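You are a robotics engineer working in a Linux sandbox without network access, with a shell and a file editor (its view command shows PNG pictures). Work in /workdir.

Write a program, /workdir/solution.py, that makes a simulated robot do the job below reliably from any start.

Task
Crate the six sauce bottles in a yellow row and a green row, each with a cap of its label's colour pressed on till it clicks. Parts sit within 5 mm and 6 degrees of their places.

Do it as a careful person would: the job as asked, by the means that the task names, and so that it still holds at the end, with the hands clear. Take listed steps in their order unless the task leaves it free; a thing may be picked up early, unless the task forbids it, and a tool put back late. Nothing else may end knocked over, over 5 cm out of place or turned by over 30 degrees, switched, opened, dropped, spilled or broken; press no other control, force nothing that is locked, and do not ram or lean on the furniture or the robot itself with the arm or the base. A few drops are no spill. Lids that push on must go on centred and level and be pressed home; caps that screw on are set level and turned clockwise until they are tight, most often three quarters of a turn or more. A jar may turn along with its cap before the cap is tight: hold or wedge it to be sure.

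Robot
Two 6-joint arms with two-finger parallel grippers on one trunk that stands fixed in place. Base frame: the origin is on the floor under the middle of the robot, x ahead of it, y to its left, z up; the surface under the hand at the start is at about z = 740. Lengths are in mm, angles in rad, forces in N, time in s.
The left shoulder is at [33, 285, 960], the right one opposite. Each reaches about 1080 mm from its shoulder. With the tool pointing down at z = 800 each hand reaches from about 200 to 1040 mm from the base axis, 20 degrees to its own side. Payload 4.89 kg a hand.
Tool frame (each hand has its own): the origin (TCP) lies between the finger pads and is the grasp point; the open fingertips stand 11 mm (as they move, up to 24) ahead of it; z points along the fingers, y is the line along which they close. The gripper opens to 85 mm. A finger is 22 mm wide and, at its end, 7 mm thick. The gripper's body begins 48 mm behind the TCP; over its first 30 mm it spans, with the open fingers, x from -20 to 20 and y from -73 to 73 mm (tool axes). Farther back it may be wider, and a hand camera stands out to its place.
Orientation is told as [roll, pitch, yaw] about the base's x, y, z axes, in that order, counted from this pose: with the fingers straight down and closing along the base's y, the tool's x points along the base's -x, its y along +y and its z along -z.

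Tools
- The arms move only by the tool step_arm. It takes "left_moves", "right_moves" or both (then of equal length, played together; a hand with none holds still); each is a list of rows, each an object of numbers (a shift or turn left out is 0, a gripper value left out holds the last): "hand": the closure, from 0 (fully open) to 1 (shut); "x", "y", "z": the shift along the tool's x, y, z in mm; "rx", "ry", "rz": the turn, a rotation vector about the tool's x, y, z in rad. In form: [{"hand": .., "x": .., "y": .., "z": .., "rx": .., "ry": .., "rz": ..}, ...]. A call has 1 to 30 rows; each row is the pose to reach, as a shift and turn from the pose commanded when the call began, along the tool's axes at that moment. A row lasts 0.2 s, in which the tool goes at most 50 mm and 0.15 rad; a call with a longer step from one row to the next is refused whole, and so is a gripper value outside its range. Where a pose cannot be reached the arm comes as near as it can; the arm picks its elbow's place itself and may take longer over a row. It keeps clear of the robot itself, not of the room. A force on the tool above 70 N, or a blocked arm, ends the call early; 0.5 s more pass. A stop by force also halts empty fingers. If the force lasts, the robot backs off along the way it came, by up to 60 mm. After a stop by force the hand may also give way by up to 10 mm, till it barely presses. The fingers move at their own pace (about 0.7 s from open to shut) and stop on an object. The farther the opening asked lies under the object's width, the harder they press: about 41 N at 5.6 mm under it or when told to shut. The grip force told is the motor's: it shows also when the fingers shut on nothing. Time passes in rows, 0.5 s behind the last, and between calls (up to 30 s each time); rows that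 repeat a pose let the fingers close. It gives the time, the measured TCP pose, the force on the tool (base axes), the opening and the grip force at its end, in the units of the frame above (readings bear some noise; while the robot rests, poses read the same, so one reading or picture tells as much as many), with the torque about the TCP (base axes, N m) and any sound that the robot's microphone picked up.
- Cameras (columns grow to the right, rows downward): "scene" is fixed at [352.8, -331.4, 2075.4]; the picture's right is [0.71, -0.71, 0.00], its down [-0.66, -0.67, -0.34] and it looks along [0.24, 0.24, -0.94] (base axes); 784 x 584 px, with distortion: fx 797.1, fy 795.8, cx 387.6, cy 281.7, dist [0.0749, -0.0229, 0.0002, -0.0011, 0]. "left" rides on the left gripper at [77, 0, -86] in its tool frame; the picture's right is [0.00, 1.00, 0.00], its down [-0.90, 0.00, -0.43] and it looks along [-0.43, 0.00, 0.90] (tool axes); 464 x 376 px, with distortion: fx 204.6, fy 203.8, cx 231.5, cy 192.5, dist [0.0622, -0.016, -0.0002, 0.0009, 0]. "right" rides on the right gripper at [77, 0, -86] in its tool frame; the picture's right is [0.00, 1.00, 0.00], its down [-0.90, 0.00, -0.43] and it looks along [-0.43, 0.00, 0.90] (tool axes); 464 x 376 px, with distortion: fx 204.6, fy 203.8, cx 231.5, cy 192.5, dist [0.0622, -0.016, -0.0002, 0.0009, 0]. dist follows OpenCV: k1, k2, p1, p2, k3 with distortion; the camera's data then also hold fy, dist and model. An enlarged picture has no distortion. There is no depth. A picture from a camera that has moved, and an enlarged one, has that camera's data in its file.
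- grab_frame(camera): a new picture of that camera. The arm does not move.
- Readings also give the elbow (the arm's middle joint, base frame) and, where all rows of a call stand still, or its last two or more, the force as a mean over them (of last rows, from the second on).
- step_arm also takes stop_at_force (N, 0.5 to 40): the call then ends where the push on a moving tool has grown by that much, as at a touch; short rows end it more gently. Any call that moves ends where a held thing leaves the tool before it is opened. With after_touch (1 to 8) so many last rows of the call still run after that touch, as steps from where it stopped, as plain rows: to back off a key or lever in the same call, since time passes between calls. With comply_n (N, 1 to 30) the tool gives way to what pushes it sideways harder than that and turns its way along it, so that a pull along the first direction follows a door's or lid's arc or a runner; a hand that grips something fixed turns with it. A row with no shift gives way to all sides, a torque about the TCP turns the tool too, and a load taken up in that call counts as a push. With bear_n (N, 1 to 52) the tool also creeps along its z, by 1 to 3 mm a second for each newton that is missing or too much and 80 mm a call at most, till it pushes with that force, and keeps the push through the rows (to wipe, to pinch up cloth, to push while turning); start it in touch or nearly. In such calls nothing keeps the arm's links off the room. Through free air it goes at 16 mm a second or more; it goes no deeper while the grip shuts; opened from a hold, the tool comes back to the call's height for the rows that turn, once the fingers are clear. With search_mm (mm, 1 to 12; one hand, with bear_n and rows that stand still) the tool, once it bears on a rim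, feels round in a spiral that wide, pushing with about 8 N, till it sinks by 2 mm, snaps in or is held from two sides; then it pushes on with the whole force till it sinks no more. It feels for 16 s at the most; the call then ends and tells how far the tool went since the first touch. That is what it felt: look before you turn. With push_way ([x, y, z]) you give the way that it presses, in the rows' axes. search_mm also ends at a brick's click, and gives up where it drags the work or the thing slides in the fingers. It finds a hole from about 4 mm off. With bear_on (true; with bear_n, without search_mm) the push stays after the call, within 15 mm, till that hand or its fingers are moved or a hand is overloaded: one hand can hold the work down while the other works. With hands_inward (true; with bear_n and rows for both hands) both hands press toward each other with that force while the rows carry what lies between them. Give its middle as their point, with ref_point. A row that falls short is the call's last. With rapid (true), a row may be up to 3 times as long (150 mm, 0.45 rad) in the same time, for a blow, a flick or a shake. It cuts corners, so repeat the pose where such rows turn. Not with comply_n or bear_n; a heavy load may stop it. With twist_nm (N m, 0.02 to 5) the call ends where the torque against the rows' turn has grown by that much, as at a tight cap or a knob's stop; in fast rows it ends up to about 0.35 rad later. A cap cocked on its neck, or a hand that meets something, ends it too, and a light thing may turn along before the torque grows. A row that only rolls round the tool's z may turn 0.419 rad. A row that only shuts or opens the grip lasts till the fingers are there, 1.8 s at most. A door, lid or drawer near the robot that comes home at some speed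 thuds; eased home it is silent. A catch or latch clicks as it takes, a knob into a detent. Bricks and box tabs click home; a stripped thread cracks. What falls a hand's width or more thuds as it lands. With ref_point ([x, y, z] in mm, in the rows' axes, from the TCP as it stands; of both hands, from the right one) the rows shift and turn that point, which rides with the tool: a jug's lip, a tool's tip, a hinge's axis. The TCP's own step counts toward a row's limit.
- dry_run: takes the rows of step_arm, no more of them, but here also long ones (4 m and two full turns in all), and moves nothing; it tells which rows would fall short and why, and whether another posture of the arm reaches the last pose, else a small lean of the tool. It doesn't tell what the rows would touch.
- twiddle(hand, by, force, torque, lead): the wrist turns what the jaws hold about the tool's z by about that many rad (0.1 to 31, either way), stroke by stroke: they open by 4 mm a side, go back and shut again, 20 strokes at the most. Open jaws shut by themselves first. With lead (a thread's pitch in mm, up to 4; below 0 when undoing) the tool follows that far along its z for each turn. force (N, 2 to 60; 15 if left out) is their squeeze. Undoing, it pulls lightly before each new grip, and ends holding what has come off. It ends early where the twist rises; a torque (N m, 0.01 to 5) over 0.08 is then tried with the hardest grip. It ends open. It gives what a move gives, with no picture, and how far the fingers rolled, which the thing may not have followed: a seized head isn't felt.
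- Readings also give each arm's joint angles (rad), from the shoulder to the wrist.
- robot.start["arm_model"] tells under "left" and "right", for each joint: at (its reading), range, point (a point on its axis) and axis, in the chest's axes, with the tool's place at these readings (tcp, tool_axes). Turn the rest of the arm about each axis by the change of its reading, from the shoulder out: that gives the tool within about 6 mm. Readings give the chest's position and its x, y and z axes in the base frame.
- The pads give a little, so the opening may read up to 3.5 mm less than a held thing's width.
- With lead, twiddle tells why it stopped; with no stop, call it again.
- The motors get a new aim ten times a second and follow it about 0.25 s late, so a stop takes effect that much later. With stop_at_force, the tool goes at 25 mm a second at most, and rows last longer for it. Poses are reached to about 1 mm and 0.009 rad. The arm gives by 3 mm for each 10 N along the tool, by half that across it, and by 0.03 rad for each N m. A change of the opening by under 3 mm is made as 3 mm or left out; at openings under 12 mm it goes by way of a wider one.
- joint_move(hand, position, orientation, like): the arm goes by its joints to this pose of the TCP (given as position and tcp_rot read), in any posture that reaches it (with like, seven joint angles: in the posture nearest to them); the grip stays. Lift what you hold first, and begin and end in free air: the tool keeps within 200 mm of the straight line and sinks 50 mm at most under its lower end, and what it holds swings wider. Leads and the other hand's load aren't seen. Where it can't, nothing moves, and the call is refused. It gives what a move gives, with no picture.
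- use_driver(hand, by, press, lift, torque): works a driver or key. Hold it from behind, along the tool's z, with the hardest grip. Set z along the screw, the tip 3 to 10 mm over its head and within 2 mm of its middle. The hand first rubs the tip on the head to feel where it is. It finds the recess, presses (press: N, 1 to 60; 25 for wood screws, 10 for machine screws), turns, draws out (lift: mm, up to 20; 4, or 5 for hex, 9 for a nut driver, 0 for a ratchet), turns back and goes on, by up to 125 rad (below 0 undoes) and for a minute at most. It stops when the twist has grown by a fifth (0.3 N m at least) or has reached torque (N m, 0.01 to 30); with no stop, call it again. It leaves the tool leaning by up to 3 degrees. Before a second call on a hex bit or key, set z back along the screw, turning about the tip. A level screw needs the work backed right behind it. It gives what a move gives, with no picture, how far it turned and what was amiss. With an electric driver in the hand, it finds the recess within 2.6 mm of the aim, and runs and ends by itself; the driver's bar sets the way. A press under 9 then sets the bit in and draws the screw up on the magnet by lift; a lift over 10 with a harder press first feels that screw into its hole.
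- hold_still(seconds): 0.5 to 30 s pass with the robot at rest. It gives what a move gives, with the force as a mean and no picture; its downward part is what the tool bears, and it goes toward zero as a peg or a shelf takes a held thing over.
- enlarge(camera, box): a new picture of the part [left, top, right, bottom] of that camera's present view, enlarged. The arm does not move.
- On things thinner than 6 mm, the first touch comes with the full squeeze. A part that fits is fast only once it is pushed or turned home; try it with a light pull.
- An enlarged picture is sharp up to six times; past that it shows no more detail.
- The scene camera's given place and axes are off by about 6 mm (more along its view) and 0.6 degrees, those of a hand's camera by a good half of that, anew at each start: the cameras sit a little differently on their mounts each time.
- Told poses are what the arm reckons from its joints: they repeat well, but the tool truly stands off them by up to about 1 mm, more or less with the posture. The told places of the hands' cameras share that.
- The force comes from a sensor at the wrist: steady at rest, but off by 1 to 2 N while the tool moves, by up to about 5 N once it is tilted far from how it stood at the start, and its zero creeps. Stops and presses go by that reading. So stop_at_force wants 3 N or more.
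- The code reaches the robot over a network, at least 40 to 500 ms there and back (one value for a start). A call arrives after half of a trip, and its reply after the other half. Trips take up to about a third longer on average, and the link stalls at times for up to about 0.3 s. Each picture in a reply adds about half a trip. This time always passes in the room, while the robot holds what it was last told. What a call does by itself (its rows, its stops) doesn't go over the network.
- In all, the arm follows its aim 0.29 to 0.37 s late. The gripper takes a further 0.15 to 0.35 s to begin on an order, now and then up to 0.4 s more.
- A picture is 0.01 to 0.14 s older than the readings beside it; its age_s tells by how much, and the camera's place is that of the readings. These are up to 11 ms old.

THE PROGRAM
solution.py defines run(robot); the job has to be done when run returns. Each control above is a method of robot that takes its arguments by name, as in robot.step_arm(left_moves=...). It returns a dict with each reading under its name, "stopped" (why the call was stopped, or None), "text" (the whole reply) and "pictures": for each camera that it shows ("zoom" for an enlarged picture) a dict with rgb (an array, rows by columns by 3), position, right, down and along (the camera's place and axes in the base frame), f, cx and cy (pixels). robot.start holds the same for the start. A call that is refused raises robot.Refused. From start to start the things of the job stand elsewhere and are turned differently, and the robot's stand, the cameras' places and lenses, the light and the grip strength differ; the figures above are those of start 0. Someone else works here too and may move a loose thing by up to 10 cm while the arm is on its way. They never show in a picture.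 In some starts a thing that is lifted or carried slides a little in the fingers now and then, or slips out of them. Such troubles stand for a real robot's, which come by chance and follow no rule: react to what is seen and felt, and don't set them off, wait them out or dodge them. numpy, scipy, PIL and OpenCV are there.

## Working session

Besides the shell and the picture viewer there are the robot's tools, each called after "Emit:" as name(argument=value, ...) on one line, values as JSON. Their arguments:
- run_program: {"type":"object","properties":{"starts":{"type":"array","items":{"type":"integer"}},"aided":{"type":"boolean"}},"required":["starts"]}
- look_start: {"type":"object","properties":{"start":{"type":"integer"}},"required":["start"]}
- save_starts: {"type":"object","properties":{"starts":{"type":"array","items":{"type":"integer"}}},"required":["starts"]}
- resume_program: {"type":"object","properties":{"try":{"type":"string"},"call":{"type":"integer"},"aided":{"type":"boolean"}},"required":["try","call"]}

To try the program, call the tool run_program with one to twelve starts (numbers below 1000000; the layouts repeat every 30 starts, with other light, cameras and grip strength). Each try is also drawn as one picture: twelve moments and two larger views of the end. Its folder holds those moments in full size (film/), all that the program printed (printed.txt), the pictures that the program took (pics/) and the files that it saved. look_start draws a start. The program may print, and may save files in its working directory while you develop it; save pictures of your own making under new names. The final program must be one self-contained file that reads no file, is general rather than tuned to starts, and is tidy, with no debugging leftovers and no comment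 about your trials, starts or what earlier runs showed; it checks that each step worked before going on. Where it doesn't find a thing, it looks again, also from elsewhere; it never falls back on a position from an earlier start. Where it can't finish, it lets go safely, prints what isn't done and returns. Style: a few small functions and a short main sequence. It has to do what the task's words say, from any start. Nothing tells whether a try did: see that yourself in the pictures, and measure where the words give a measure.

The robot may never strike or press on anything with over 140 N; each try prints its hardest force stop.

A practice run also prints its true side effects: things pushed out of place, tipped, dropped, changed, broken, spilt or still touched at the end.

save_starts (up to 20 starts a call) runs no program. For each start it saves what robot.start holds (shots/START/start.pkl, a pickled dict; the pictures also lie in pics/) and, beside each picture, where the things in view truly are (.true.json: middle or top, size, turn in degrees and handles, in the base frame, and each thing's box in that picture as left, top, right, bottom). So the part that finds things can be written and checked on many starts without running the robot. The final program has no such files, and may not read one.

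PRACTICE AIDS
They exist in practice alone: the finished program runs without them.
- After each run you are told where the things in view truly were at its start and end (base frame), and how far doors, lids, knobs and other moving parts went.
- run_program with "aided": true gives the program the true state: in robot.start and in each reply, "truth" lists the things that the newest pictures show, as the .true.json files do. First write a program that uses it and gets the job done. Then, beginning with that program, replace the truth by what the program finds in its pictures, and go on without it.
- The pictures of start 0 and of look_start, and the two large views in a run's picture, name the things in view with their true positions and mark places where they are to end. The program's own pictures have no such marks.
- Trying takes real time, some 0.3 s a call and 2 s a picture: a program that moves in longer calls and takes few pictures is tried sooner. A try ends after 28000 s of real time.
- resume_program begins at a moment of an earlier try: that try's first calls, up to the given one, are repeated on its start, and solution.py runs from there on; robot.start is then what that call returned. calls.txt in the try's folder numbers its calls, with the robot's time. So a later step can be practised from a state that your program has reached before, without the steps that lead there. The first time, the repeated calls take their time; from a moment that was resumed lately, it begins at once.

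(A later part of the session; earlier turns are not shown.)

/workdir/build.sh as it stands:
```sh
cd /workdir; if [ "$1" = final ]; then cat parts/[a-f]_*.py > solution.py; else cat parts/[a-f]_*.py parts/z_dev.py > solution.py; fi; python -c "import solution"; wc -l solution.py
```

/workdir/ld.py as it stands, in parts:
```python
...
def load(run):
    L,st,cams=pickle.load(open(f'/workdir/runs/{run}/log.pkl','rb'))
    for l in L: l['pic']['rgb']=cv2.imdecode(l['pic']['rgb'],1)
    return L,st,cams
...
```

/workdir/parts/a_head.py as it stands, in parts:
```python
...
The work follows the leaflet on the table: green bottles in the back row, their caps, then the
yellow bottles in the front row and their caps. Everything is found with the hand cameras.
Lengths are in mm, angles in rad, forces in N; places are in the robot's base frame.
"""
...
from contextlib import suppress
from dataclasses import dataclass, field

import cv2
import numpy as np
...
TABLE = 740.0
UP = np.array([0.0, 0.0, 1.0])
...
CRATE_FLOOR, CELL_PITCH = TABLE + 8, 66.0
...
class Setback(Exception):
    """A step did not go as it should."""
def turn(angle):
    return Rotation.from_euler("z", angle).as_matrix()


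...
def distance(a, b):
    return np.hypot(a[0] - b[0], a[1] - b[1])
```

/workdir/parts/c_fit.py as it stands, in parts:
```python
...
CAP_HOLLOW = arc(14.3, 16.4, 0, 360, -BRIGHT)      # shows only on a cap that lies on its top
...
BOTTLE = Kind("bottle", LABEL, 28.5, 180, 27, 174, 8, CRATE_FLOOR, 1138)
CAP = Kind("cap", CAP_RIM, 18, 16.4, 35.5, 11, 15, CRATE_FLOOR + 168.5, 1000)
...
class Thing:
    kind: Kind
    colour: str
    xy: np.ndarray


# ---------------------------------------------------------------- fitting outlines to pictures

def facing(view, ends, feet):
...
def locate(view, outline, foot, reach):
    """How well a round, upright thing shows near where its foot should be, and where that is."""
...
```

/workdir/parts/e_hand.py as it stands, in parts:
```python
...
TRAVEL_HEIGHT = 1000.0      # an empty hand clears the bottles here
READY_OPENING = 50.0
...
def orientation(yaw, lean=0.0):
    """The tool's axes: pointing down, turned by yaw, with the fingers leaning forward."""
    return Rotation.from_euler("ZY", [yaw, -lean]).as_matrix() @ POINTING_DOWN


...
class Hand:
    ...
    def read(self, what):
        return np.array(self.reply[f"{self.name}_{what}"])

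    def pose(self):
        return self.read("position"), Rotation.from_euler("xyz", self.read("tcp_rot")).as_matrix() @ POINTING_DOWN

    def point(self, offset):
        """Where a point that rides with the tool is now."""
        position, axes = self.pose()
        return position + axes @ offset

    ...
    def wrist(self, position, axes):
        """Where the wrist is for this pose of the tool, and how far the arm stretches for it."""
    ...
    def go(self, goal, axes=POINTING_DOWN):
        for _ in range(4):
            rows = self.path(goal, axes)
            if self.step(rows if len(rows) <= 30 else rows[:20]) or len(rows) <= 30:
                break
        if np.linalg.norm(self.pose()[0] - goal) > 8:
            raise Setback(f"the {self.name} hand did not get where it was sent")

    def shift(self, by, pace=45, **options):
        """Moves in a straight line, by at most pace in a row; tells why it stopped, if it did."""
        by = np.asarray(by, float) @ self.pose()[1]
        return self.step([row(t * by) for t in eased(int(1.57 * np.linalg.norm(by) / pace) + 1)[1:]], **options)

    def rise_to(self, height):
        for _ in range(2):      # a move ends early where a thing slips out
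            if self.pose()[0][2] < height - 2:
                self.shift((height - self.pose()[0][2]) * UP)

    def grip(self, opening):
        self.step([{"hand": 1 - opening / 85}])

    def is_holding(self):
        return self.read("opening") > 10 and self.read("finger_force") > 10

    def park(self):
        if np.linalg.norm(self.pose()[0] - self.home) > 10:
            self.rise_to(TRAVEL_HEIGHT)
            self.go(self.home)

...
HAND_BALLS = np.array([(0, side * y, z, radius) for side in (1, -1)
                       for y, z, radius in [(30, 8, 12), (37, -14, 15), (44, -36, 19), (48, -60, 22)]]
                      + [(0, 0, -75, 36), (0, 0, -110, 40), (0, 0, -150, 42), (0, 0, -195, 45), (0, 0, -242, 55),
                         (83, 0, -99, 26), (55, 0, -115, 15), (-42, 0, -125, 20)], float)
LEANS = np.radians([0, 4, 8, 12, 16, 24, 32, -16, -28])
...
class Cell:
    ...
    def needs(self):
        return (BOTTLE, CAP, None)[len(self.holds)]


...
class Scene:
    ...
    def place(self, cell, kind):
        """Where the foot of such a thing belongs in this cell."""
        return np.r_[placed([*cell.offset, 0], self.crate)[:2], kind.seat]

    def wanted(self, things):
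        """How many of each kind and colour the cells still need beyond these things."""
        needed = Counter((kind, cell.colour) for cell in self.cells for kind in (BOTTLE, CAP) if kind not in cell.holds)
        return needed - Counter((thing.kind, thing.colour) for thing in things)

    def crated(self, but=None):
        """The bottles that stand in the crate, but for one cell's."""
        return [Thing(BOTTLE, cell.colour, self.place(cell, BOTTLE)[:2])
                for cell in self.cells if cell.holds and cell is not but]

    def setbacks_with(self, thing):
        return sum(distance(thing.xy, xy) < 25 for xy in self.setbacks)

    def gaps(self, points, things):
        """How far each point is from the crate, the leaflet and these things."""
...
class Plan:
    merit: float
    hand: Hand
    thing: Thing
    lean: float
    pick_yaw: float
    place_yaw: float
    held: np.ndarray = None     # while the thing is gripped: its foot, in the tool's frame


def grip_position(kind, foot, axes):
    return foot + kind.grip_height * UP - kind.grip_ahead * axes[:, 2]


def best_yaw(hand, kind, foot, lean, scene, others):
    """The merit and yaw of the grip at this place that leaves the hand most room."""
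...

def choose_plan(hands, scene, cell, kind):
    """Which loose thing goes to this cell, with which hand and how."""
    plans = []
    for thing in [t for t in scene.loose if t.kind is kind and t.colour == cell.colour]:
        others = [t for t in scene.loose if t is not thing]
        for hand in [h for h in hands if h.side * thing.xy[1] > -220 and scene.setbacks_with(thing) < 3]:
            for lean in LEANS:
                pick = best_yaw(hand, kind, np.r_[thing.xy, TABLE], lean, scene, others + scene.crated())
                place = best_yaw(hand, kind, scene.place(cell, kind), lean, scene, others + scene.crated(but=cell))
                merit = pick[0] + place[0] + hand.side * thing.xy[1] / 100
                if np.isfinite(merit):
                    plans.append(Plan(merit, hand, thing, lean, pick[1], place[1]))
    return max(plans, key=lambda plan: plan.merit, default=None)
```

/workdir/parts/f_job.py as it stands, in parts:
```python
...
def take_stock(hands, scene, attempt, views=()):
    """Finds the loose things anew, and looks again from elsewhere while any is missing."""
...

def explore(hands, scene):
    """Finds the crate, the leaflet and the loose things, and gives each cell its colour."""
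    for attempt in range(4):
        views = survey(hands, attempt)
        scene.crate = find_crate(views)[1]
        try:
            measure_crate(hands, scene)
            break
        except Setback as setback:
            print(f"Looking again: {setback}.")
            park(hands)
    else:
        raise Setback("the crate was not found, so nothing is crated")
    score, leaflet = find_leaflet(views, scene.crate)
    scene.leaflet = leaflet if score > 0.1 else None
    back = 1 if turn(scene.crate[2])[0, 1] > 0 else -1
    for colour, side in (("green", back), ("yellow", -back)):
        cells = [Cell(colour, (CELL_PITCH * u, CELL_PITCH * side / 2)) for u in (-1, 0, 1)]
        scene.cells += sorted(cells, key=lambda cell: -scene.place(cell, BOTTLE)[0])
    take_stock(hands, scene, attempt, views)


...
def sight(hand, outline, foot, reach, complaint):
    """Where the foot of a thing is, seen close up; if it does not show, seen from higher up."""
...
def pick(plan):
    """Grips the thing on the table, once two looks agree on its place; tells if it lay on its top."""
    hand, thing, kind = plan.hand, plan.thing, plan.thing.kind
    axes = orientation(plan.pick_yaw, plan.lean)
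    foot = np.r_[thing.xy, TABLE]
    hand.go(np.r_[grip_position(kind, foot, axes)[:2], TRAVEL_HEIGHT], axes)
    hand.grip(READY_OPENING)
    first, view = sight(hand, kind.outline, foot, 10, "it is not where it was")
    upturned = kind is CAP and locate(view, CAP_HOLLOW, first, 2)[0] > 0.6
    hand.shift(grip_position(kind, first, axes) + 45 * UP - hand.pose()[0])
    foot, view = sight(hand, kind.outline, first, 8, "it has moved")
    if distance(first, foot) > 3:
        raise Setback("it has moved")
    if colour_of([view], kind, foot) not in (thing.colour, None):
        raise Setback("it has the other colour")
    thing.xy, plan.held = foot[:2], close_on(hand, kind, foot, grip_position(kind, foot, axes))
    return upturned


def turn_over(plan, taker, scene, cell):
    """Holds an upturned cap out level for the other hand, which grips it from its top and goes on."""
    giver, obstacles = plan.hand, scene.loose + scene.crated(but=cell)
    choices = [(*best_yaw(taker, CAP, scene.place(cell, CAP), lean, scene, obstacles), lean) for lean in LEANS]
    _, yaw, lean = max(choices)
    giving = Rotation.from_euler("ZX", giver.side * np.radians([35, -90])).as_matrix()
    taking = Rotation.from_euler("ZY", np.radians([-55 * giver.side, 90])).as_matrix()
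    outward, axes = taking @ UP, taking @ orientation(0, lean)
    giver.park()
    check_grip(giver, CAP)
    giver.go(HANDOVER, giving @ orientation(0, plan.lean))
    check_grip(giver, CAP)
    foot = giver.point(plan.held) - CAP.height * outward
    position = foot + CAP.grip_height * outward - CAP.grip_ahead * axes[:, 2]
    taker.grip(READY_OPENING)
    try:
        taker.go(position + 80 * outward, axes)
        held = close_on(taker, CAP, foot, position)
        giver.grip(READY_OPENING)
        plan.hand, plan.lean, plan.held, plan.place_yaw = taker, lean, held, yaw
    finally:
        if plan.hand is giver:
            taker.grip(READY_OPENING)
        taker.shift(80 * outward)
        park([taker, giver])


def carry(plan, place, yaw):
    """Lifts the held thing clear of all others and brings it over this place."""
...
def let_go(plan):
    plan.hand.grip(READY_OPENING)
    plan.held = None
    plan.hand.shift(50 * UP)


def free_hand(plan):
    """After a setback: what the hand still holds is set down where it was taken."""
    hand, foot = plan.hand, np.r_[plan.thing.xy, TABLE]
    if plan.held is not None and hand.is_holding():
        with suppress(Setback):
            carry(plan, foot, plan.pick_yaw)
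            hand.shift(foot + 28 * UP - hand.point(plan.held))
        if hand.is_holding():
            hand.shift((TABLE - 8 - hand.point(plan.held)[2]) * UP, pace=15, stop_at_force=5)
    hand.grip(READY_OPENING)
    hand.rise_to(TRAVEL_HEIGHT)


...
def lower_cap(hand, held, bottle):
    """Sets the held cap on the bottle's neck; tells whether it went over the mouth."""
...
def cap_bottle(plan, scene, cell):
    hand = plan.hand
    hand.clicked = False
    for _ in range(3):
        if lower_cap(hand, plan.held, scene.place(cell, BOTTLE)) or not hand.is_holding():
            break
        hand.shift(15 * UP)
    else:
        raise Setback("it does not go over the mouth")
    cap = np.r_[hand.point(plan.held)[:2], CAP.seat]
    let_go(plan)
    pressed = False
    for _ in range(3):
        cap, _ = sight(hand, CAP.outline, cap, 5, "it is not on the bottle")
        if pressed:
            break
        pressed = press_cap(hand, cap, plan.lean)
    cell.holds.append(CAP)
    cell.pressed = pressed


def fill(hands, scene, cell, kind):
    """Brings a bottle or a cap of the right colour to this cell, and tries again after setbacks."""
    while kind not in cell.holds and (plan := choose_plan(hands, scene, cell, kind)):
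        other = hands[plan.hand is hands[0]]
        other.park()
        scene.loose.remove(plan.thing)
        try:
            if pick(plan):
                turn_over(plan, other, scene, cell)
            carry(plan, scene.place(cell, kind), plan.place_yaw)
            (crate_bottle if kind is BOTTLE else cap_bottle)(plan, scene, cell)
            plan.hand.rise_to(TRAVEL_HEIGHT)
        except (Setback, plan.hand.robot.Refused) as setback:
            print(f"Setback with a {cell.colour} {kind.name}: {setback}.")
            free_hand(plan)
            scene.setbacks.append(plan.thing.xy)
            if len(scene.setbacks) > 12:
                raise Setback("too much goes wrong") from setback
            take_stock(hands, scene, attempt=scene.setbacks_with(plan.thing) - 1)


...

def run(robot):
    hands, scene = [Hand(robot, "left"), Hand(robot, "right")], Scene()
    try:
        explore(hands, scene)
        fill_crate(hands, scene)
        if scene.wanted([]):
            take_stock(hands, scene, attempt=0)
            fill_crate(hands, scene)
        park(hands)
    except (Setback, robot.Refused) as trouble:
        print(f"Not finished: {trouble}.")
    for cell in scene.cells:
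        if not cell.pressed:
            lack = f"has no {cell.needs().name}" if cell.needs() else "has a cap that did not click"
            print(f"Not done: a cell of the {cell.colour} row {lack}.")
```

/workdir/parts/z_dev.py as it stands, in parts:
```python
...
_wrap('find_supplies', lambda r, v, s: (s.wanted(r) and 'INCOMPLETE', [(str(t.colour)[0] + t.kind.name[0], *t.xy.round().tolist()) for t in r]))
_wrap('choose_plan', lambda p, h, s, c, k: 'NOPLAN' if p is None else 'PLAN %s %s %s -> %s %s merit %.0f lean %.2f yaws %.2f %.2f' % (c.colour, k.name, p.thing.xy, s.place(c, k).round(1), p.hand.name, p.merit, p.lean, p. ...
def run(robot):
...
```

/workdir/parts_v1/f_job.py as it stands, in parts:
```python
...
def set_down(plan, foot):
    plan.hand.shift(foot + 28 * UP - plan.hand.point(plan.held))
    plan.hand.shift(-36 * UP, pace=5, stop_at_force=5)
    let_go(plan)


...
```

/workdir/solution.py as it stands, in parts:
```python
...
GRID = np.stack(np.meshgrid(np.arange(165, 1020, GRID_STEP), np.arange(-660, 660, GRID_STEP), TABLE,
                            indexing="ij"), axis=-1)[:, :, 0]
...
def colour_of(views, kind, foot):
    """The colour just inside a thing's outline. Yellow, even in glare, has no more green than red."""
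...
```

```bash
cd /workdir; rm -rf parts_v2; cp -r parts parts_v2; cp solution.py solution_v2.py; python - <<'EOF'
import re
def sub(path, old, new):
    s=open(path).read(); assert s.count(old)==1,(path,old,s.count(old)); open(path,'w').write(s.replace(old,new))
E,F='parts/e_hand.py','parts/f_job.py'
sub(E,'''    def crated(self, but=None):
        """The bottles that stand in the crate, but for one cell's."""
        return [Thing(BOTTLE, cell.colour, self.place(cell, BOTTLE)[:2])
                for cell in self.cells if cell.holds and cell is not but]
''','''    def crated(self, rows=()):
        """The bottles that stand in the crate, or that will once the rows of these colours are full."""
        return [Thing(BOTTLE, cell.colour, self.place(cell, BOTTLE)[:2])
                for cell in self.cells if cell.holds or cell.colour in rows]

    def obstacles(self, *places):
        """All loose and crated things but those at these places."""
        return [thing for thing in self.loose + self.crated() if all(distance(thing.xy, xy) > 20 for xy in places)]

    def open_spot(self, side):
        """The spot of the table before one shoulder that lies farthest from everything."""
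        spots = GRID[(abs(GRID[..., :2] - [540, 150 * side]) < 120).all(axis=-1)]
        return spots[self.gaps(spots, self.loose).argmax()]
''')
sub(E,'''    thing: Thing
    lean: float
''','''    thing: Thing
    place: np.ndarray           # where its foot is to go
    lean: float
''')
s=open(E).read(); i=s.index('def choose_plan')
s=s[:i]+'''def choose_plan(hands, scene, things, place):
    """Which of these things goes to this place, with which hand and how."""
    plans = []
    for thing in [thing for thing in things if scene.setbacks_with(thing) < 3]:
        for hand, lean in product([hand for hand in hands if hand.side * thing.xy[1] > -220], LEANS):
            pick = best_yaw(hand, thing.kind, thing.foot(), lean, scene, scene.obstacles(thing.xy))
            put = best_yaw(hand, thing.kind, place, lean, scene, scene.obstacles(thing.xy, place))
            merit = pick[0] + put[0] + hand.side * thing.xy[1] / 100
            if np.isfinite(merit):
                plans.append(Plan(merit, hand, thing, place, lean, pick[1], put[1]))
    return max(plans, key=lambda plan: plan.merit, default=None)


def gets_hemmed_in(hands, scene, cap):
    """Whether the bottles that are crated before this cap's turn leave the hands too little room."""
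    bottles = scene.crated(rows=("green", cap.colour))
    return all(best_yaw(hand, CAP, cap.foot(), lean, scene, bottles)[0] < 8 for hand, lean in product(hands, LEANS))
'''
open(E,'w').write(s)
sub('parts/a_head.py','from dataclasses import dataclass, field\n','from dataclasses import dataclass, field\nfrom itertools import product\n')
sub('parts/c_fit.py','''    xy: np.ndarray
''','''    xy: np.ndarray

    def foot(self):
        return np.r_[self.xy, TABLE]
''')
sub(F,'''    foot = np.r_[thing.xy, TABLE]
    hand.go(np.r_[grip_position(kind, foot, axes)[:2], TRAVEL_HEIGHT], axes)
    hand.grip(READY_OPENING)
    first, view = sight(hand, kind.outline, foot, 10, "it is not where it was")
    upturned = kind is CAP and locate(view, CAP_HOLLOW, first, 2)[0] > 0.6
    hand.shift(grip_position(kind, first, axes) + 45 * UP - hand.pose()[0])
    foot, view = sight(hand, kind.outline, first, 8, "it has moved")
''','''    hand.go(np.r_[grip_position(kind, thing.foot(), axes)[:2], TRAVEL_HEIGHT], axes)
    hand.grip(READY_OPENING)
    first, high = sight(hand, kind.outline, thing.foot(), 10, "it is not where it was")
    upturned = kind is CAP and locate(high, CAP_HOLLOW, first, 2)[0] > 0.6
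    hand.shift(grip_position(kind, first, axes) + 45 * UP - hand.pose()[0])
    foot, low = sight(hand, kind.outline, first, 8, "it has moved")
''')
sub(F,'colour_of([view], kind, foot) not in','colour_of([high, low], kind, foot) not in')
sub(F,'''def turn_over(plan, taker, scene, cell):''','''def turn_over(plan, taker, scene):''')
sub(F,'''    giver, obstacles = plan.hand, scene.loose + scene.crated(but=cell)
    choices = [(*best_yaw(taker, CAP, scene.place(cell, CAP), lean, scene, obstacles), lean) for lean in LEANS]
    _, yaw, lean = max(choices)
''','''    giver, obstacles = plan.hand, scene.obstacles(plan.place)
    _, yaw, lean = max((*best_yaw(taker, CAP, plan.place, lean, scene, obstacles), lean) for lean in LEANS)
''')
sub(F,'''def free_hand(plan):
    """After a setback: what the hand still holds is set down where it was taken."""
    hand, foot = plan.hand, np.r_[plan.thing.xy, TABLE]
    if plan.held is not None and hand.is_holding():
        with suppress(Setback):
            carry(plan, foot, plan.pick_yaw)
            hand.shift(foot + 28 * UP - hand.point(plan.held))
        if hand.is_holding():
            hand.shift((TABLE - 8 - hand.point(plan.held)[2]) * UP, pace=15, stop_at_force=5)
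    hand.grip(READY_OPENING)
    hand.rise_to(TRAVEL_HEIGHT)
''','''def set_down(plan):
    """Lowers the held thing till it stands, and lets it go."""
    if plan.hand.is_holding():
        plan.hand.shift((TABLE - 8 - plan.hand.point(plan.held)[2]) * UP, pace=15, stop_at_force=5)
    let_go(plan)


def free_hand(plan):
    """After a setback: what the hand still holds is set down where it was taken."""
    hand = plan.hand
    if plan.held is not None and hand.is_holding():
        with suppress(Setback):
            carry(plan, plan.thing.foot(), plan.pick_yaw)
            hand.shift(plan.thing.foot() + 28 * UP - hand.point(plan.held))
        set_down(plan)
    hand.grip(READY_OPENING)
    hand.rise_to(TRAVEL_HEIGHT)


def lay_aside(plan, scene):
    plan.hand.shift(plan.place + 28 * UP - plan.hand.point(plan.held))
    set_down(plan)
    foot, _ = sight(plan.hand, CAP.outline, plan.place, 8, "it is not where it was laid")
    scene.loose.append(Thing(CAP, plan.thing.colour, foot[:2]))
''')
sub(F,'lower_cap(hand, plan.held, scene.place(cell, BOTTLE))','lower_cap(hand, plan.held, scene.place(cell, BOTTLE))')
s=open(F).read(); i=s.index('def fill(hands'); j=s.index('def run(robot)')
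s=s[:i]+'''def transfer(hands, scene, plan, finish, *details):
    """Brings a thing over its place and finishes there; after a setback, takes stock anew."""
    other = hands[plan.hand is hands[0]]
    other.park()
    scene.loose.remove(plan.thing)
    try:
        if pick(plan):
            turn_over(plan, other, scene)
        carry(plan, plan.place, plan.place_yaw)
        finish(plan, scene, *details)
        plan.hand.rise_to(TRAVEL_HEIGHT)
    except (Setback, plan.hand.robot.Refused) as setback:
        print(f"Setback with a {plan.thing.colour} {plan.thing.kind.name}: {setback}.")
        free_hand(plan)
        scene.setbacks.append(plan.thing.xy)
        if len(scene.setbacks) > 12:
            raise Setback("too much goes wrong") from setback
        take_stock(hands, scene, attempt=scene.setbacks_with(plan.thing) - 1)


def rescue_caps(hands, scene):
    """While the crate is empty: caps that its bottles would hem in are laid out in the open."""
    while True:
        caps = [thing for thing in scene.loose if thing.kind is CAP and gets_hemmed_in(hands, scene, thing)]
        plan = caps and choose_plan(hands, scene, caps, scene.open_spot(np.sign(caps[0].xy[1])))
        if not plan:
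            return
        transfer(hands, scene, plan, lay_aside)


def fill_crate(hands, scene):
    for colour, kind, cell in product(("green", "yellow"), (BOTTLE, CAP), scene.cells):
        while cell.colour == colour and cell.needs() is kind:
            things = [thing for thing in scene.loose if (thing.kind, thing.colour) == (kind, colour)]
            plan = choose_plan(hands, scene, things, scene.place(cell, kind))
            if not plan:
                break
            transfer(hands, scene, plan, crate_bottle if kind is BOTTLE else cap_bottle, cell)


'''+s[j:]
s=s.replace('''        explore(hands, scene)
        fill_crate''','''        explore(hands, scene)
        rescue_caps(hands, scene)
        fill_crate''')
open(F,'w').write(s)
sub('parts/z_dev.py',"lambda p, h, s, c, k: 'NOPLAN' if p is None else 'PLAN %s %s %s -> %s %s merit %.0f lean %.2f yaws %.2f %.2f' % (c.colour, k.name, p.thing.xy, s.place(c, k).round(1),","lambda p, *a: 'NOPLAN' if p is None else 'PLAN %s %s %s -> %s %s merit %.0f lean %.2f yaws %.2f %.2f' % (p.thing.colour, p.thing.kind.name, p.thing.xy, p.place.round(1),")
EOF
cat > ev_hem.py <<'EOF'
exec(open('ld.py').read())
import truth,types
def world(s,noise=0,rng=np.random.default_rng(0)):
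    st,T=truth.load(s); robot=types.SimpleNamespace(start=st); hands=[Hand(robot,'left'),Hand(robot,'right')]; sc=Scene()
    for t in T:
        if 'crate' in t['name']: sc.crate=np.r_[t['centre'][:2],np.radians(t['yaw'])]
        elif 'leaf' in t['name']: a=np.radians(t['yaw']+90); sc.leaflet=np.r_[t['centre'][:2]-96.5*np.array([np.cos(a),np.sin(a)])+rng.uniform(-noise,noise,2),a]
        else: sc.loose.append(Thing(CAP if 'cap' in t['name'] else BOTTLE,t['name'].split()[0],np.array(t['centre'][:2])+rng.uniform(-noise,noise,2)))
    back = 1 if turn(sc.crate[2])[0, 1] > 0 else -1
    for colour, side in (("green", back), ("yellow", -back)):
        cells = [Cell(colour, (CELL_PITCH * u, CELL_PITCH * side / 2)) for u in (-1, 0, 1)]
        sc.cells += sorted(cells, key=lambda cell: -sc.place(cell, BOTTLE)[0])
    return hands,sc
out=[]
def transfer(hands,sc,p,finish,*d):
    sc.loose.remove(p.thing); A=orientation(p.pick_yaw,p.lean); P=grip_position(p.thing.kind,p.thing.foot(),A)
    room=(sc.gaps(P+HAND_BALLS[:,:3]@A.T,sc.obstacles())-HAND_BALLS[:,3]).min()
    out.append('%s%d/%d'%(p.hand.name[0],min(room,99),round(np.degrees(p.lean))))
    if d: d[0].holds.append(p.thing.kind)
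    else: sc.loose.append(Thing(CAP,p.thing.colour,p.place[:2])); out.append('[%s->%s %d]'%(p.thing.xy.round(),p.place[:2],p.hand.wrist(np.r_[P[:2],1000],A)[1]))
if __name__=='__main__':
  for s,n in [(s,0) for s in range(30)]+[(20,5)]*8:
    hands,sc=world(s,n); out.clear()
    m=sorted(round(max(best_yaw(h,CAP,c.foot(),l,sc,sc.crated(('green',c.colour)))[0] for h in hands for l in LEANS),0) for c in sc.loose if c.kind is CAP)[0]
    t0=time.time(); rescue_caps(hands,sc); t0=time.time()-t0; fill_crate(hands,sc)
    print(s,m,'%.1fs'%t0,'MISSING'*bool(sc.wanted([])),' '.join(out))
EOF
sh build.sh; python ev_hem.py
```

```text
1020 solution.py
0 20.0 0.0s  r99/16 l64/4 r53/0 r33/4 r27/0 l26/0 r99/8 l99/8 l84/0 r58/0 r99/0 r89/0
1 13.0 0.1s  r69/0 r33/0 r54/0 r19/0 r62/0 r23/4 r99/0 l75/0 l99/8 r29/0 l99/0 l19/8
2 13.0 0.0s  l99/0 r32/0 l99/0 r99/0 r49/0 r25/0 l99/0 l99/8 r99/0 l97/0 l24/0 l21/8
3 19.0 0.0s  l52/0 l56/0 r99/0 r73/0 l20/0 l37/0 l86/0 r99/8 l99/8 r26/0 r25/0 r19/0
4 13.0 0.0s  l99/0 r99/0 l99/0 r56/0 l45/0 l41/0 l83/0 l99/8 r99/0 r76/0 l27/0 l21/8
5 20.0 0.0s  r80/4 l99/4 l99/0 r63/0 l94/0 l38/0 r99/0 l55/8 l99/8 l99/0 r77/0 l99/0
6 20.0 0.0s  l62/0 l99/0 r99/0 l78/0 r21/0 l41/0 r99/4 l78/0 l99/0 l99/0 r48/0 l48/0
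7 20.0 0.0s  l99/4 r39/0 l99/0 l50/0 r99/0 l28/0 r85/0 l34/8 l99/8 l99/0 l99/0 l57/0
8 20.0 0.0s  r96/0 l99/0 r99/0 r53/0 r45/0 r72/0 r99/0 l48/8 l86/8 l36/0 l99/0 r45/0
9 18.0 0.0s  l69/0 r41/0 r56/4 l25/0 r58/0 r19/24 r99/0 l99/8 l47/8 l19/0 r25/0 l25/0
10 20.0 0.0s  l99/0 r99/0 r99/0 r33/0 r20/0 l17/0 l99/0 r99/0 l29/8 r69/0 r99/0 l64/0
11 20.0 0.0s  l89/16 r51/4 r98/0 l40/4 l24/0 l63/0 l53/8 l99/8 r34/0 l99/0 l45/0 r55/0
12 12.0 0.0s  r69/0 l87/0 r87/4 l20/0 r94/0 r19/4 l69/0 l99/8 r99/0 l89/0 r20/0 l19/4
13 18.0 0.0s  l99/4 r73/0 r99/0 l99/0 r64/0 r20/0 l99/0 l33/8 r99/0 l45/0 l45/0 l27/0
14 18.0 0.0s  r35/0 l48/0 l61/0 l35/0 l28/0 r24/0 l99/0 l99/8 r81/0 r99/0 l21/0 l22/4
15 19.0 0.0s  l65/0 r46/0 r99/0 l27/0 l19/0 l15/4 l99/0 l99/0 r99/8 r99/0 l99/0 l55/0
16 14.0 0.0s  l58/0 r79/0 r99/0 r24/0 r44/0 r16/0 r99/0 l99/8 l77/8 l89/0 r20/8 l21/4
17 20.0 0.0s  l99/4 r99/0 l99/0 l91/0 l41/0 l29/0 l99/0 r74/4 l40/8 l39/0 r98/0 l72/0
18 20.0 0.0s  r99/0 l99/0 r88/0 r39/0 r25/0 l43/0 l99/0 l99/8 r99/0 l99/0 l99/0 r99/0
19 17.0 0.0s  l74/0 r68/0 r32/0 l25/0 r24/8 l23/8 r99/0 l99/8 l91/8 l51/0 r87/0 l99/0
20 -0.0 0.3s  l16/0 [[837.  43.]->[423. 132.] 803] r58/0 l71/0 r56/16 r22/0 r26/0 l24/4 r99/0 l99/8 l43/8 l99/0 r22/0 l89/0
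21 19.0 0.0s  l72/0 r63/0 r99/0 l37/0 r17/0 l20/8 l65/0 r99/8 l99/0 l20/4 r24/0 r20/0
22 19.0 0.0s  l75/0 r99/0 r56/0 l79/0 r64/0 l50/0 l54/0 l99/8 r53/0 l59/0 l76/0 r20/0
23 17.0 0.0s  r99/4 r84/0 l51/8 r49/0 r91/0 l19/8 l56/0 l99/4 r63/8 l99/0 l96/0 r21/0
24 18.0 0.0s  r99/0 r86/0 r34/0 l33/0 l20/0 l15/4 r99/0 l99/0 l99/0 l99/0 r23/0 r21/12
25 20.0 0.0s  l31/8 r90/0 r60/0 l50/0 r37/0 r36/0 l95/0 r99/0 l99/8 r22/0 r81/0 l99/0
26 17.0 0.0s  r77/0 l60/0 r44/0 r33/0 r36/0 r99/0 l80/0 l99/0 r95/8 l73/0 l25/0 l22/8
27 18.0 0.0s  l56/0 r93/0 r99/0 r99/0 l26/0 r20/0 r99/0 l91/0 l99/0 l99/0 r47/0 l85/0
28 18.0 0.0s  l46/0 r71/0 r99/0 l44/0 r53/0 l29/0 r99/0 l99/8 l68/8 l32/0 l68/0 r24/0
29 18.0 0.0s  r93/0 l99/0 r50/0 r45/0 l21/0 r21/8 r99/0 l99/0 r37/8 l99/0 l58/0 r87/0
20 -inf 0.3s  l10/4 [[842.  47.]->[423. 132.] 787] r54/0 l69/0 r62/16 r25/0 l21/0 r24/0 r99/0 l99/8 l45/8 l99/0 r21/0 l87/0
20 -inf 0.3s  l10/4 [[841.  42.]->[423. 129.] 789] r56/0 l69/0 r49/16 r20/0 r26/0 l20/4 r99/0 l99/8 l40/8 l99/0 r21/0 l85/0
20 -4.0 0.3s  l15/0 [[834.  43.]->[423. 129.] 801] r56/0 l69/0 r58/16 r24/0 r19/0 l22/4 r99/0 l99/8 l47/8 l99/0 r23/0 l91/0
20 -3.0 0.3s  l16/0 [[834.  46.]->[423. 135.] 799] r61/0 l69/0 r54/16 r20/0 l20/0 r21/0 r99/0 l99/8 l46/8 l99/0 r21/0 l86/0
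20 -inf 0.3s  l10/4 [[838.  41.]->[423. 126.] 786] r60/0 l70/0 r56/16 r23/0 r23/0 l21/4 r99/0 l99/8 l45/8 l99/0 r19/0 l86/0
20 1.0 0.3s  l16/0 [[839.  46.]->[423. 132.] 803] r64/0 l71/0 r49/16 r20/0 l22/0 r27/0 r99/0 l99/8 l45/8 l99/0 r23/0 l89/0
20 -inf 0.3s  l10/4 [[838.  40.]->[423. 126.] 786] r66/0 l72/0 r58/16 r20/0 r25/0 l19/4 r99/0 l99/8 l46/8 l99/0 r19/0 l85/0
20 -3.0 0.3s  l16/0 [[835.  45.]->[423. 132.] 800] r56/0 l71/0 r52/16 r25/0 r27/0 l19/4 r99/0 l99/8 l39/8 l99/0 r24/0 l86/0
```

```bash
cd /workdir; python - <<'EOF'
def sub(path, old, new):
    s=open(path).read(); assert s.count(old)==1,(path,old,s.count(old)); open(path,'w').write(s.replace(old,new))
sub('parts/f_job.py','''    while True:
        caps = [thing for thing in scene.loose if thing.kind is CAP and gets_hemmed_in(hands, scene, thing)]
        plan = caps and choose_plan(hands, scene, caps, scene.open_spot(np.sign(caps[0].xy[1])))
        if not plan:
            return
''','''    for _ in scene.cells:
        caps = [thing for thing in scene.loose if thing.kind is CAP and gets_hemmed_in(hands, scene, thing)]
        plan = caps and choose_plan(hands, scene, caps, scene.open_spot(np.sign(caps[0].xy[1])))
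        if not plan:
            break
''')
sub('parts/a_head.py','''yellow bottles in the front row and their caps. Everything is found with the hand cameras.
''','''yellow bottles in the front row and their caps. A cap that the full crate would hem in is first
laid out in the open. Everything is found with the hand cameras.
''')
EOF
sh build.sh; cat rep.py
```

```text
1021 solution.py
import sys,re,glob,numpy as np
for d in sorted(sum([glob.glob(f'/workdir/runs/{a}*') for a in sys.argv[1:]],[])):
    T=open(d+'/printed.txt').read(); S={}
    for m in re.finditer(r'(locate_held_bottle|locate) #(\d+) (\S+) (?:slip )?\[(.*?)\]( true.*tilt (\d+) err \[(.*?)\])?',T):
        p=np.array(m[4].split(),float); k='held' if 'held' in m[1] else 'table' if p[2]==740 else 'neck' if p[2]==748 else 'cap'
        e=np.hypot(*map(float,m[7].split())) if m[7] else -1; S.setdefault(k,[]).append((float(m[3]),e,p[2],np.hypot(*p[:2])))
    o=d.split('/')[-1]+' '+' '.join('%s %.2f/%.1f'%(k,min(x[0] for x in v),max(x[1] for x in v)) for k,v in S.items())
    if 'held' in S: o+=' slide %.0f tilt %.1f n%d'%(min(x[2] for x in S['held']),max(x[3] for x in S['held']),len(S['held']))
    for n in('fit_crate','calibrate','find_leaflet'): o+=' %s %s'%(n[-4:],min(re.findall(n+r' (\S+)',T),default='-'))
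    o+=' merit %s'%min(map(int,re.findall(r'merit (\S+)',T)),default=0)
    o+=' snaps '+','.join(m[0][:1]+m[1] for m in re.findall(r'    (\w+) [lr] .* o \S+ \S+ (\d*) .*snap',T))+' p50:%d'%len(re.findall(r' o \S+ \S+ 50 ',T))
    print(o)
    for l in T.split('\n'):
        if re.match(r'DROP|Setback|Not |Looking|Trace|\w+Error',l) or 'INCOMPLETE' in l or 'NOPLAN' in l or 'swing' in l or re.search('thud|crack|70 N|block',l): print('     ',l[:150])
```

Emit:
run_program(starts=[110,109,20,50,80,26], aided=true)

```text
start 110: the program ran to its end; ended at 540 s after 316 calls; force stops 0; side effects: none; picture: runs/019_start110/film.png
truly, at the start (base frame, mm): bottle crate middle [717.0, 23.0, 781.0], turned -86.0 degrees; yellow label sauce bottle middle [520.0, 311.0, 830.0], turned -114.0 degrees; yellow label sauce bottle middle [656.0, -352.0, 830.0], turned 60.0 degrees; yellow label sauce bottle middle [759.0, 206.0, 830.0], turned 94.0 degrees; green label sauce bottle middle [650.0, -217.0, 830.0], turned -39.0 degrees; green label sauce bottle middle [655.0, 316.0, 830.0], turned 41.0 degrees; green label sauce bottle middle [748.0, -228.0, 830.0], turned -105.0 degrees; yellow bottle cap middle [503.0, -46.0, 748.0], turned -152.0 degrees; yellow bottle cap middle [568.0, -91.0, 748.0], turned -83.0 degrees; yellow bottle cap middle [837.0, 43.0, 748.0], turned 52.0 degrees; green bottle cap middle [847.0, -121.0, 748.0], turned 137.0 degrees; green bottle cap middle [657.0, 201.0, 748.0], turned 72.0 degrees; green bottle cap middle [833.0, -197.0, 748.0], turned -66.0 degrees
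truly, at the end (base frame, mm): bottle crate middle [717.0, 23.0, 781.0], turned -86.0 degrees; yellow label sauce bottle middle [682.0, 22.0, 838.0], turned -149.0 degrees; yellow label sauce bottle middle [688.0, -45.0, 838.0], turned 84.0 degrees; yellow label sauce bottle middle [679.0, 88.0, 838.0], turned 68.0 degrees; green label sauce bottle middle [745.0, 92.0, 838.0], turned 8.0 degrees; green label sauce bottle middle [750.0, 26.0, 838.0], turned -10.0 degrees; green label sauce bottle middle [755.0, -40.0, 838.0], turned -92.0 degrees; yellow bottle cap middle [679.0, 88.0, 923.0], turned -148.0 degrees; yellow bottle cap middle [682.0, 22.0, 923.0], turned -64.0 degrees; yellow bottle cap middle [688.0, -45.0, 923.0], turned 27.0 degrees; green bottle cap middle [750.0, 26.0, 923.0], turned -165.0 degrees; green bottle cap middle [745.0, 92.0, 923.0], turned 82.0 degrees; green bottle cap middle [755.0, -40.0, 923.0], turned -23.0 degrees

start 109: the program ran to its end; ended at 550 s after 332 calls; force stops 0; side effects: none; picture: runs/019_start109/film.png
truly, at the start (base frame, mm): bottle crate middle [636.0, 31.0, 781.0], turned -89.0 degrees; yellow label sauce bottle middle [642.0, 299.0, 830.0], turned 171.0 degrees; yellow label sauce bottle middle [587.0, -255.0, 830.0], turned -16.0 degrees; yellow label sauce bottle middle [798.0, 195.0, 830.0], turned 93.0 degrees; green label sauce bottle middle [564.0, -154.0, 830.0], turned -109.0 degrees; green label sauce bottle middle [855.0, 405.0, 830.0], turned -171.0 degrees; green label sauce bottle middle [702.0, -176.0, 830.0], turned -40.0 degrees; yellow bottle cap middle [380.0, 106.0, 748.0], turned -13.0 degrees; yellow bottle cap middle [439.0, 207.0, 748.0],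 turned 77.0 degrees; yellow bottle cap middle [456.0, -137.0, 748.0], turned -81.0 degrees; green bottle cap middle [720.0, 329.0, 748.0], turned 18.0 degrees; green bottle cap middle [430.0, 287.0, 748.0], turned -74.0 degrees; green bottle cap middle [522.0, -11.0, 748.0], turned 115.0 degrees
truly, at the end (base frame, mm): bottle crate middle [636.0, 31.0, 781.0], turned -89.0 degrees; yellow label sauce bottle middle [603.0, 32.0, 838.0], turned 133.0 degrees; yellow label sauce bottle middle [606.0, -36.0, 838.0], turned 2.0 degrees; yellow label sauce bottle middle [602.0, 97.0, 838.0], turned 65.0 degrees; green label sauce bottle middle [668.0, 97.0, 838.0], turned -81.0 degrees; green label sauce bottle middle [670.0, -33.0, 838.0], turned 154.0 degrees; green label sauce bottle middle [669.0, 31.0, 838.0], turned -9.0 degrees; yellow bottle cap middle [602.0, 97.0, 923.0], turned -14.0 degrees; yellow bottle cap middle [606.0, -36.0, 923.0], turned 67.0 degrees; yellow bottle cap middle [603.0, 32.0, 923.0], turned -77.0 degrees; green bottle cap middle [668.0, 97.0, 923.0], turned 87.0 degrees; green bottle cap middle [670.0, -33.0, 923.0], turned -108.0 degrees; green bottle cap middle [669.0, 31.0, 923.0], turned 155.0 degrees

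start 20: the program ran to its end; ended at 546 s after 316 calls; force stops 0; side effects: none; picture: runs/019_start20/film.png
truly, at the start (base frame, mm): bottle crate middle [717.0, 23.0, 781.0], turned -86.0 degrees; yellow label sauce bottle middle [520.0, 311.0, 830.0], turned -114.0 degrees; yellow label sauce bottle middle [656.0, -352.0, 830.0], turned 60.0 degrees; yellow label sauce bottle middle [759.0, 206.0, 830.0], turned 94.0 degrees; green label sauce bottle middle [650.0, -217.0, 830.0], turned -39.0 degrees; green label sauce bottle middle [655.0, 316.0, 830.0], turned 41.0 degrees; green label sauce bottle middle [748.0, -228.0, 830.0], turned -105.0 degrees; yellow bottle cap middle [503.0, -46.0, 748.0], turned -152.0 degrees; yellow bottle cap middle [568.0, -91.0, 748.0], turned -83.0 degrees; yellow bottle cap middle [837.0, 43.0, 748.0], turned 52.0 degrees; green bottle cap middle [847.0, -121.0, 748.0], turned 137.0 degrees; green bottle cap middle [657.0, 201.0, 748.0], turned 72.0 degrees; green bottle cap middle [833.0, -197.0, 748.0], turned -66.0 degrees
truly, at the end (base frame, mm): bottle crate middle [717.0, 23.0, 781.0], turned -86.0 degrees; yellow label sauce bottle middle [684.0, 23.0, 838.0], turned -149.0 degrees; yellow label sauce bottle middle [689.0, -45.0, 838.0], turned 84.0 degrees; yellow label sauce bottle middle [679.0, 89.0, 838.0], turned 68.0 degrees; green label sauce bottle middle [745.0, 91.0, 838.0], turned 8.0 degrees; green label sauce bottle middle [750.0, 28.0, 838.0], turned -9.0 degrees; green label sauce bottle middle [755.0, -40.0, 838.0], turned -91.0 degrees; yellow bottle cap middle [679.0, 89.0, 923.0], turned -149.0 degrees; yellow bottle cap middle [684.0, 23.0, 923.0], turned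 -65.0 degrees; yellow bottle cap middle [689.0, -45.0, 923.0], turned 27.0 degrees; green bottle cap middle [750.0, 28.0, 923.0], turned -166.0 degrees; green bottle cap middle [745.0, 91.0, 923.0], turned 82.0 degrees; green bottle cap middle [755.0, -40.0, 923.0], turned -23.0 degrees

start 50: the program ran to its end; ended at 629 s after 316 calls; force stops 0; side effects: none; picture: runs/019_start50/film.png
truly, at the start (base frame, mm): bottle crate middle [717.0, 23.0, 781.0], turned -86.0 degrees; yellow label sauce bottle middle [520.0, 311.0, 830.0], turned -114.0 degrees; yellow label sauce bottle middle [656.0, -352.0, 830.0], turned 60.0 degrees; yellow label sauce bottle middle [759.0, 206.0, 830.0], turned 94.0 degrees; green label sauce bottle middle [650.0, -217.0, 830.0], turned -39.0 degrees; green label sauce bottle middle [655.0, 316.0, 830.0], turned 41.0 degrees; green label sauce bottle middle [748.0, -228.0, 830.0], turned -105.0 degrees; yellow bottle cap middle [503.0, -46.0, 748.0], turned -152.0 degrees; yellow bottle cap middle [568.0, -91.0, 748.0], turned -83.0 degrees; yellow bottle cap middle [837.0, 43.0, 748.0], turned 52.0 degrees; green bottle cap middle [847.0, -121.0, 748.0], turned 137.0 degrees; green bottle cap middle [657.0, 201.0, 748.0], turned 72.0 degrees; green bottle cap middle [833.0, -197.0, 748.0], turned -66.0 degrees
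truly, at the end (base frame, mm): bottle crate middle [717.0, 23.0, 781.0], turned -86.0 degrees; yellow label sauce bottle middle [685.0, 22.0, 838.0], turned -148.0 degrees; yellow label sauce bottle middle [688.0, -46.0, 838.0], turned 84.0 degrees; yellow label sauce bottle middle [678.0, 87.0, 838.0], turned 68.0 degrees; green label sauce bottle middle [744.0, 91.0, 838.0], turned 8.0 degrees; green label sauce bottle middle [749.0, 26.0, 838.0], turned -9.0 degrees; green label sauce bottle middle [754.0, -40.0, 838.0], turned -92.0 degrees; yellow bottle cap middle [678.0, 87.0, 923.0], turned -149.0 degrees; yellow bottle cap middle [685.0, 22.0, 923.0], turned -64.0 degrees; yellow bottle cap middle [688.0, -46.0, 923.0], turned 27.0 degrees; green bottle cap middle [749.0, 26.0, 923.0], turned -165.0 degrees; green bottle cap middle [744.0, 91.0, 923.0], turned 81.0 degrees; green bottle cap middle [754.0, -40.0, 923.0], turned -23.0 degrees

start 80: the program ran to its end; ended at 591 s after 316 calls; force stops 0; side effects: none; picture: runs/019_start80/film.png
truly, at the start (base frame, mm): bottle crate middle [717.0, 23.0, 781.0], turned -86.0 degrees; yellow label sauce bottle middle [519.0, 311.0, 830.0], turned -114.0 degrees; yellow label sauce bottle middle [656.0, -351.0, 830.0], turned 60.0 degrees; yellow label sauce bottle middle [759.0, 206.0, 830.0], turned 94.0 degrees; green label sauce bottle middle [650.0, -216.0, 830.0], turned -39.0 degrees; green label sauce bottle middle [654.0, 317.0, 830.0], turned 41.0 degrees; green label sauce bottle middle [748.0, -228.0, 830.0], turned -105.0 degrees; yellow bottle cap middle [503.0, -46.0, 748.0], turned -152.0 degrees; yellow bottle cap middle [568.0, -91.0, 748.0], turned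 -83.0 degrees; yellow bottle cap middle [837.0, 43.0, 748.0], turned 52.0 degrees; green bottle cap middle [847.0, -121.0, 748.0], turned 137.0 degrees; green bottle cap middle [657.0, 201.0, 748.0], turned 72.0 degrees; green bottle cap middle [834.0, -197.0, 748.0], turned -66.0 degrees
truly, at the end (base frame, mm): bottle crate middle [717.0, 23.0, 781.0], turned -86.0 degrees; yellow label sauce bottle middle [684.0, 21.0, 838.0], turned -134.0 degrees; yellow label sauce bottle middle [688.0, -46.0, 838.0], turned 84.0 degrees; yellow label sauce bottle middle [680.0, 88.0, 838.0], turned 67.0 degrees; green label sauce bottle middle [745.0, 90.0, 838.0], turned 8.0 degrees; green label sauce bottle middle [750.0, 26.0, 838.0], turned 5.0 degrees; green label sauce bottle middle [754.0, -40.0, 838.0], turned -92.0 degrees; yellow bottle cap middle [680.0, 88.0, 923.0], turned -148.0 degrees; yellow bottle cap middle [684.0, 21.0, 923.0], turned -65.0 degrees; yellow bottle cap middle [688.0, -46.0, 923.0], turned 27.0 degrees; green bottle cap middle [750.0, 26.0, 923.0], turned -165.0 degrees; green bottle cap middle [745.0, 90.0, 923.0], turned 81.0 degrees; green bottle cap middle [754.0, -40.0, 923.0], turned -23.0 degrees

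start 26: the program ran to its end; ended at 504 s after 296 calls; force stops 0; side effects: none; picture: runs/019_start26/film.png
truly, at the start (base frame, mm): bottle crate middle [630.0, -50.0, 781.0], turned -90.0 degrees; yellow label sauce bottle middle [621.0, 329.0, 830.0], turned -67.0 degrees; yellow label sauce bottle middle [548.0, -246.0, 830.0], turned -64.0 degrees; yellow label sauce bottle middle [717.0, 237.0, 830.0], turned -26.0 degrees; green label sauce bottle middle [802.0, -338.0, 830.0], turned 30.0 degrees; green label sauce bottle middle [764.0, 99.0, 830.0], turned -100.0 degrees; green label sauce bottle middle [758.0, -83.0, 830.0], turned 145.0 degrees; yellow bottle cap middle [598.0, 182.0, 748.0], turned -86.0 degrees; yellow bottle cap middle [585.0, 110.0, 748.0], turned -157.0 degrees; yellow bottle cap middle [476.0, 161.0, 748.0], turned -89.0 degrees; green bottle cap middle [472.0, -96.0, 748.0], turned 21.0 degrees; green bottle cap middle [445.0, -167.0, 748.0], turned -66.0 degrees; green bottle cap middle [347.0, -43.0, 748.0], turned 5.0 degrees; leaflet middle [915.0, -70.0, 873.0], turned -91.0 degrees
truly, at the end (base frame, mm): bottle crate middle [630.0, -50.0, 781.0], turned -90.0 degrees; yellow label sauce bottle middle [596.0, 16.0, 838.0], turned -94.0 degrees; yellow label sauce bottle middle [596.0, -116.0, 838.0], turned -36.0 degrees; yellow label sauce bottle middle [598.0, -49.0, 838.0], turned -52.0 degrees; green label sauce bottle middle [664.0, 15.0, 838.0], turned 57.0 degrees; green label sauce bottle middle [662.0, -49.0, 838.0], turned -129.0 degrees; green label sauce bottle middle [664.0, -117.0, 838.0], turned 177.0 degrees; yellow bottle cap middle [598.0, -49.0, 923.0], turned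 -73.0 degrees; yellow bottle cap middle [596.0, -116.0, 923.0], turned -126.0 degrees; yellow bottle cap middle [596.0, 16.0, 923.0], turned -95.0 degrees; green bottle cap middle [662.0, -49.0, 923.0], turned 29.0 degrees; green bottle cap middle [664.0, 15.0, 923.0], turned -48.0 degrees; green bottle cap middle [664.0, -117.0, 923.0], turned 9.0 degrees
```

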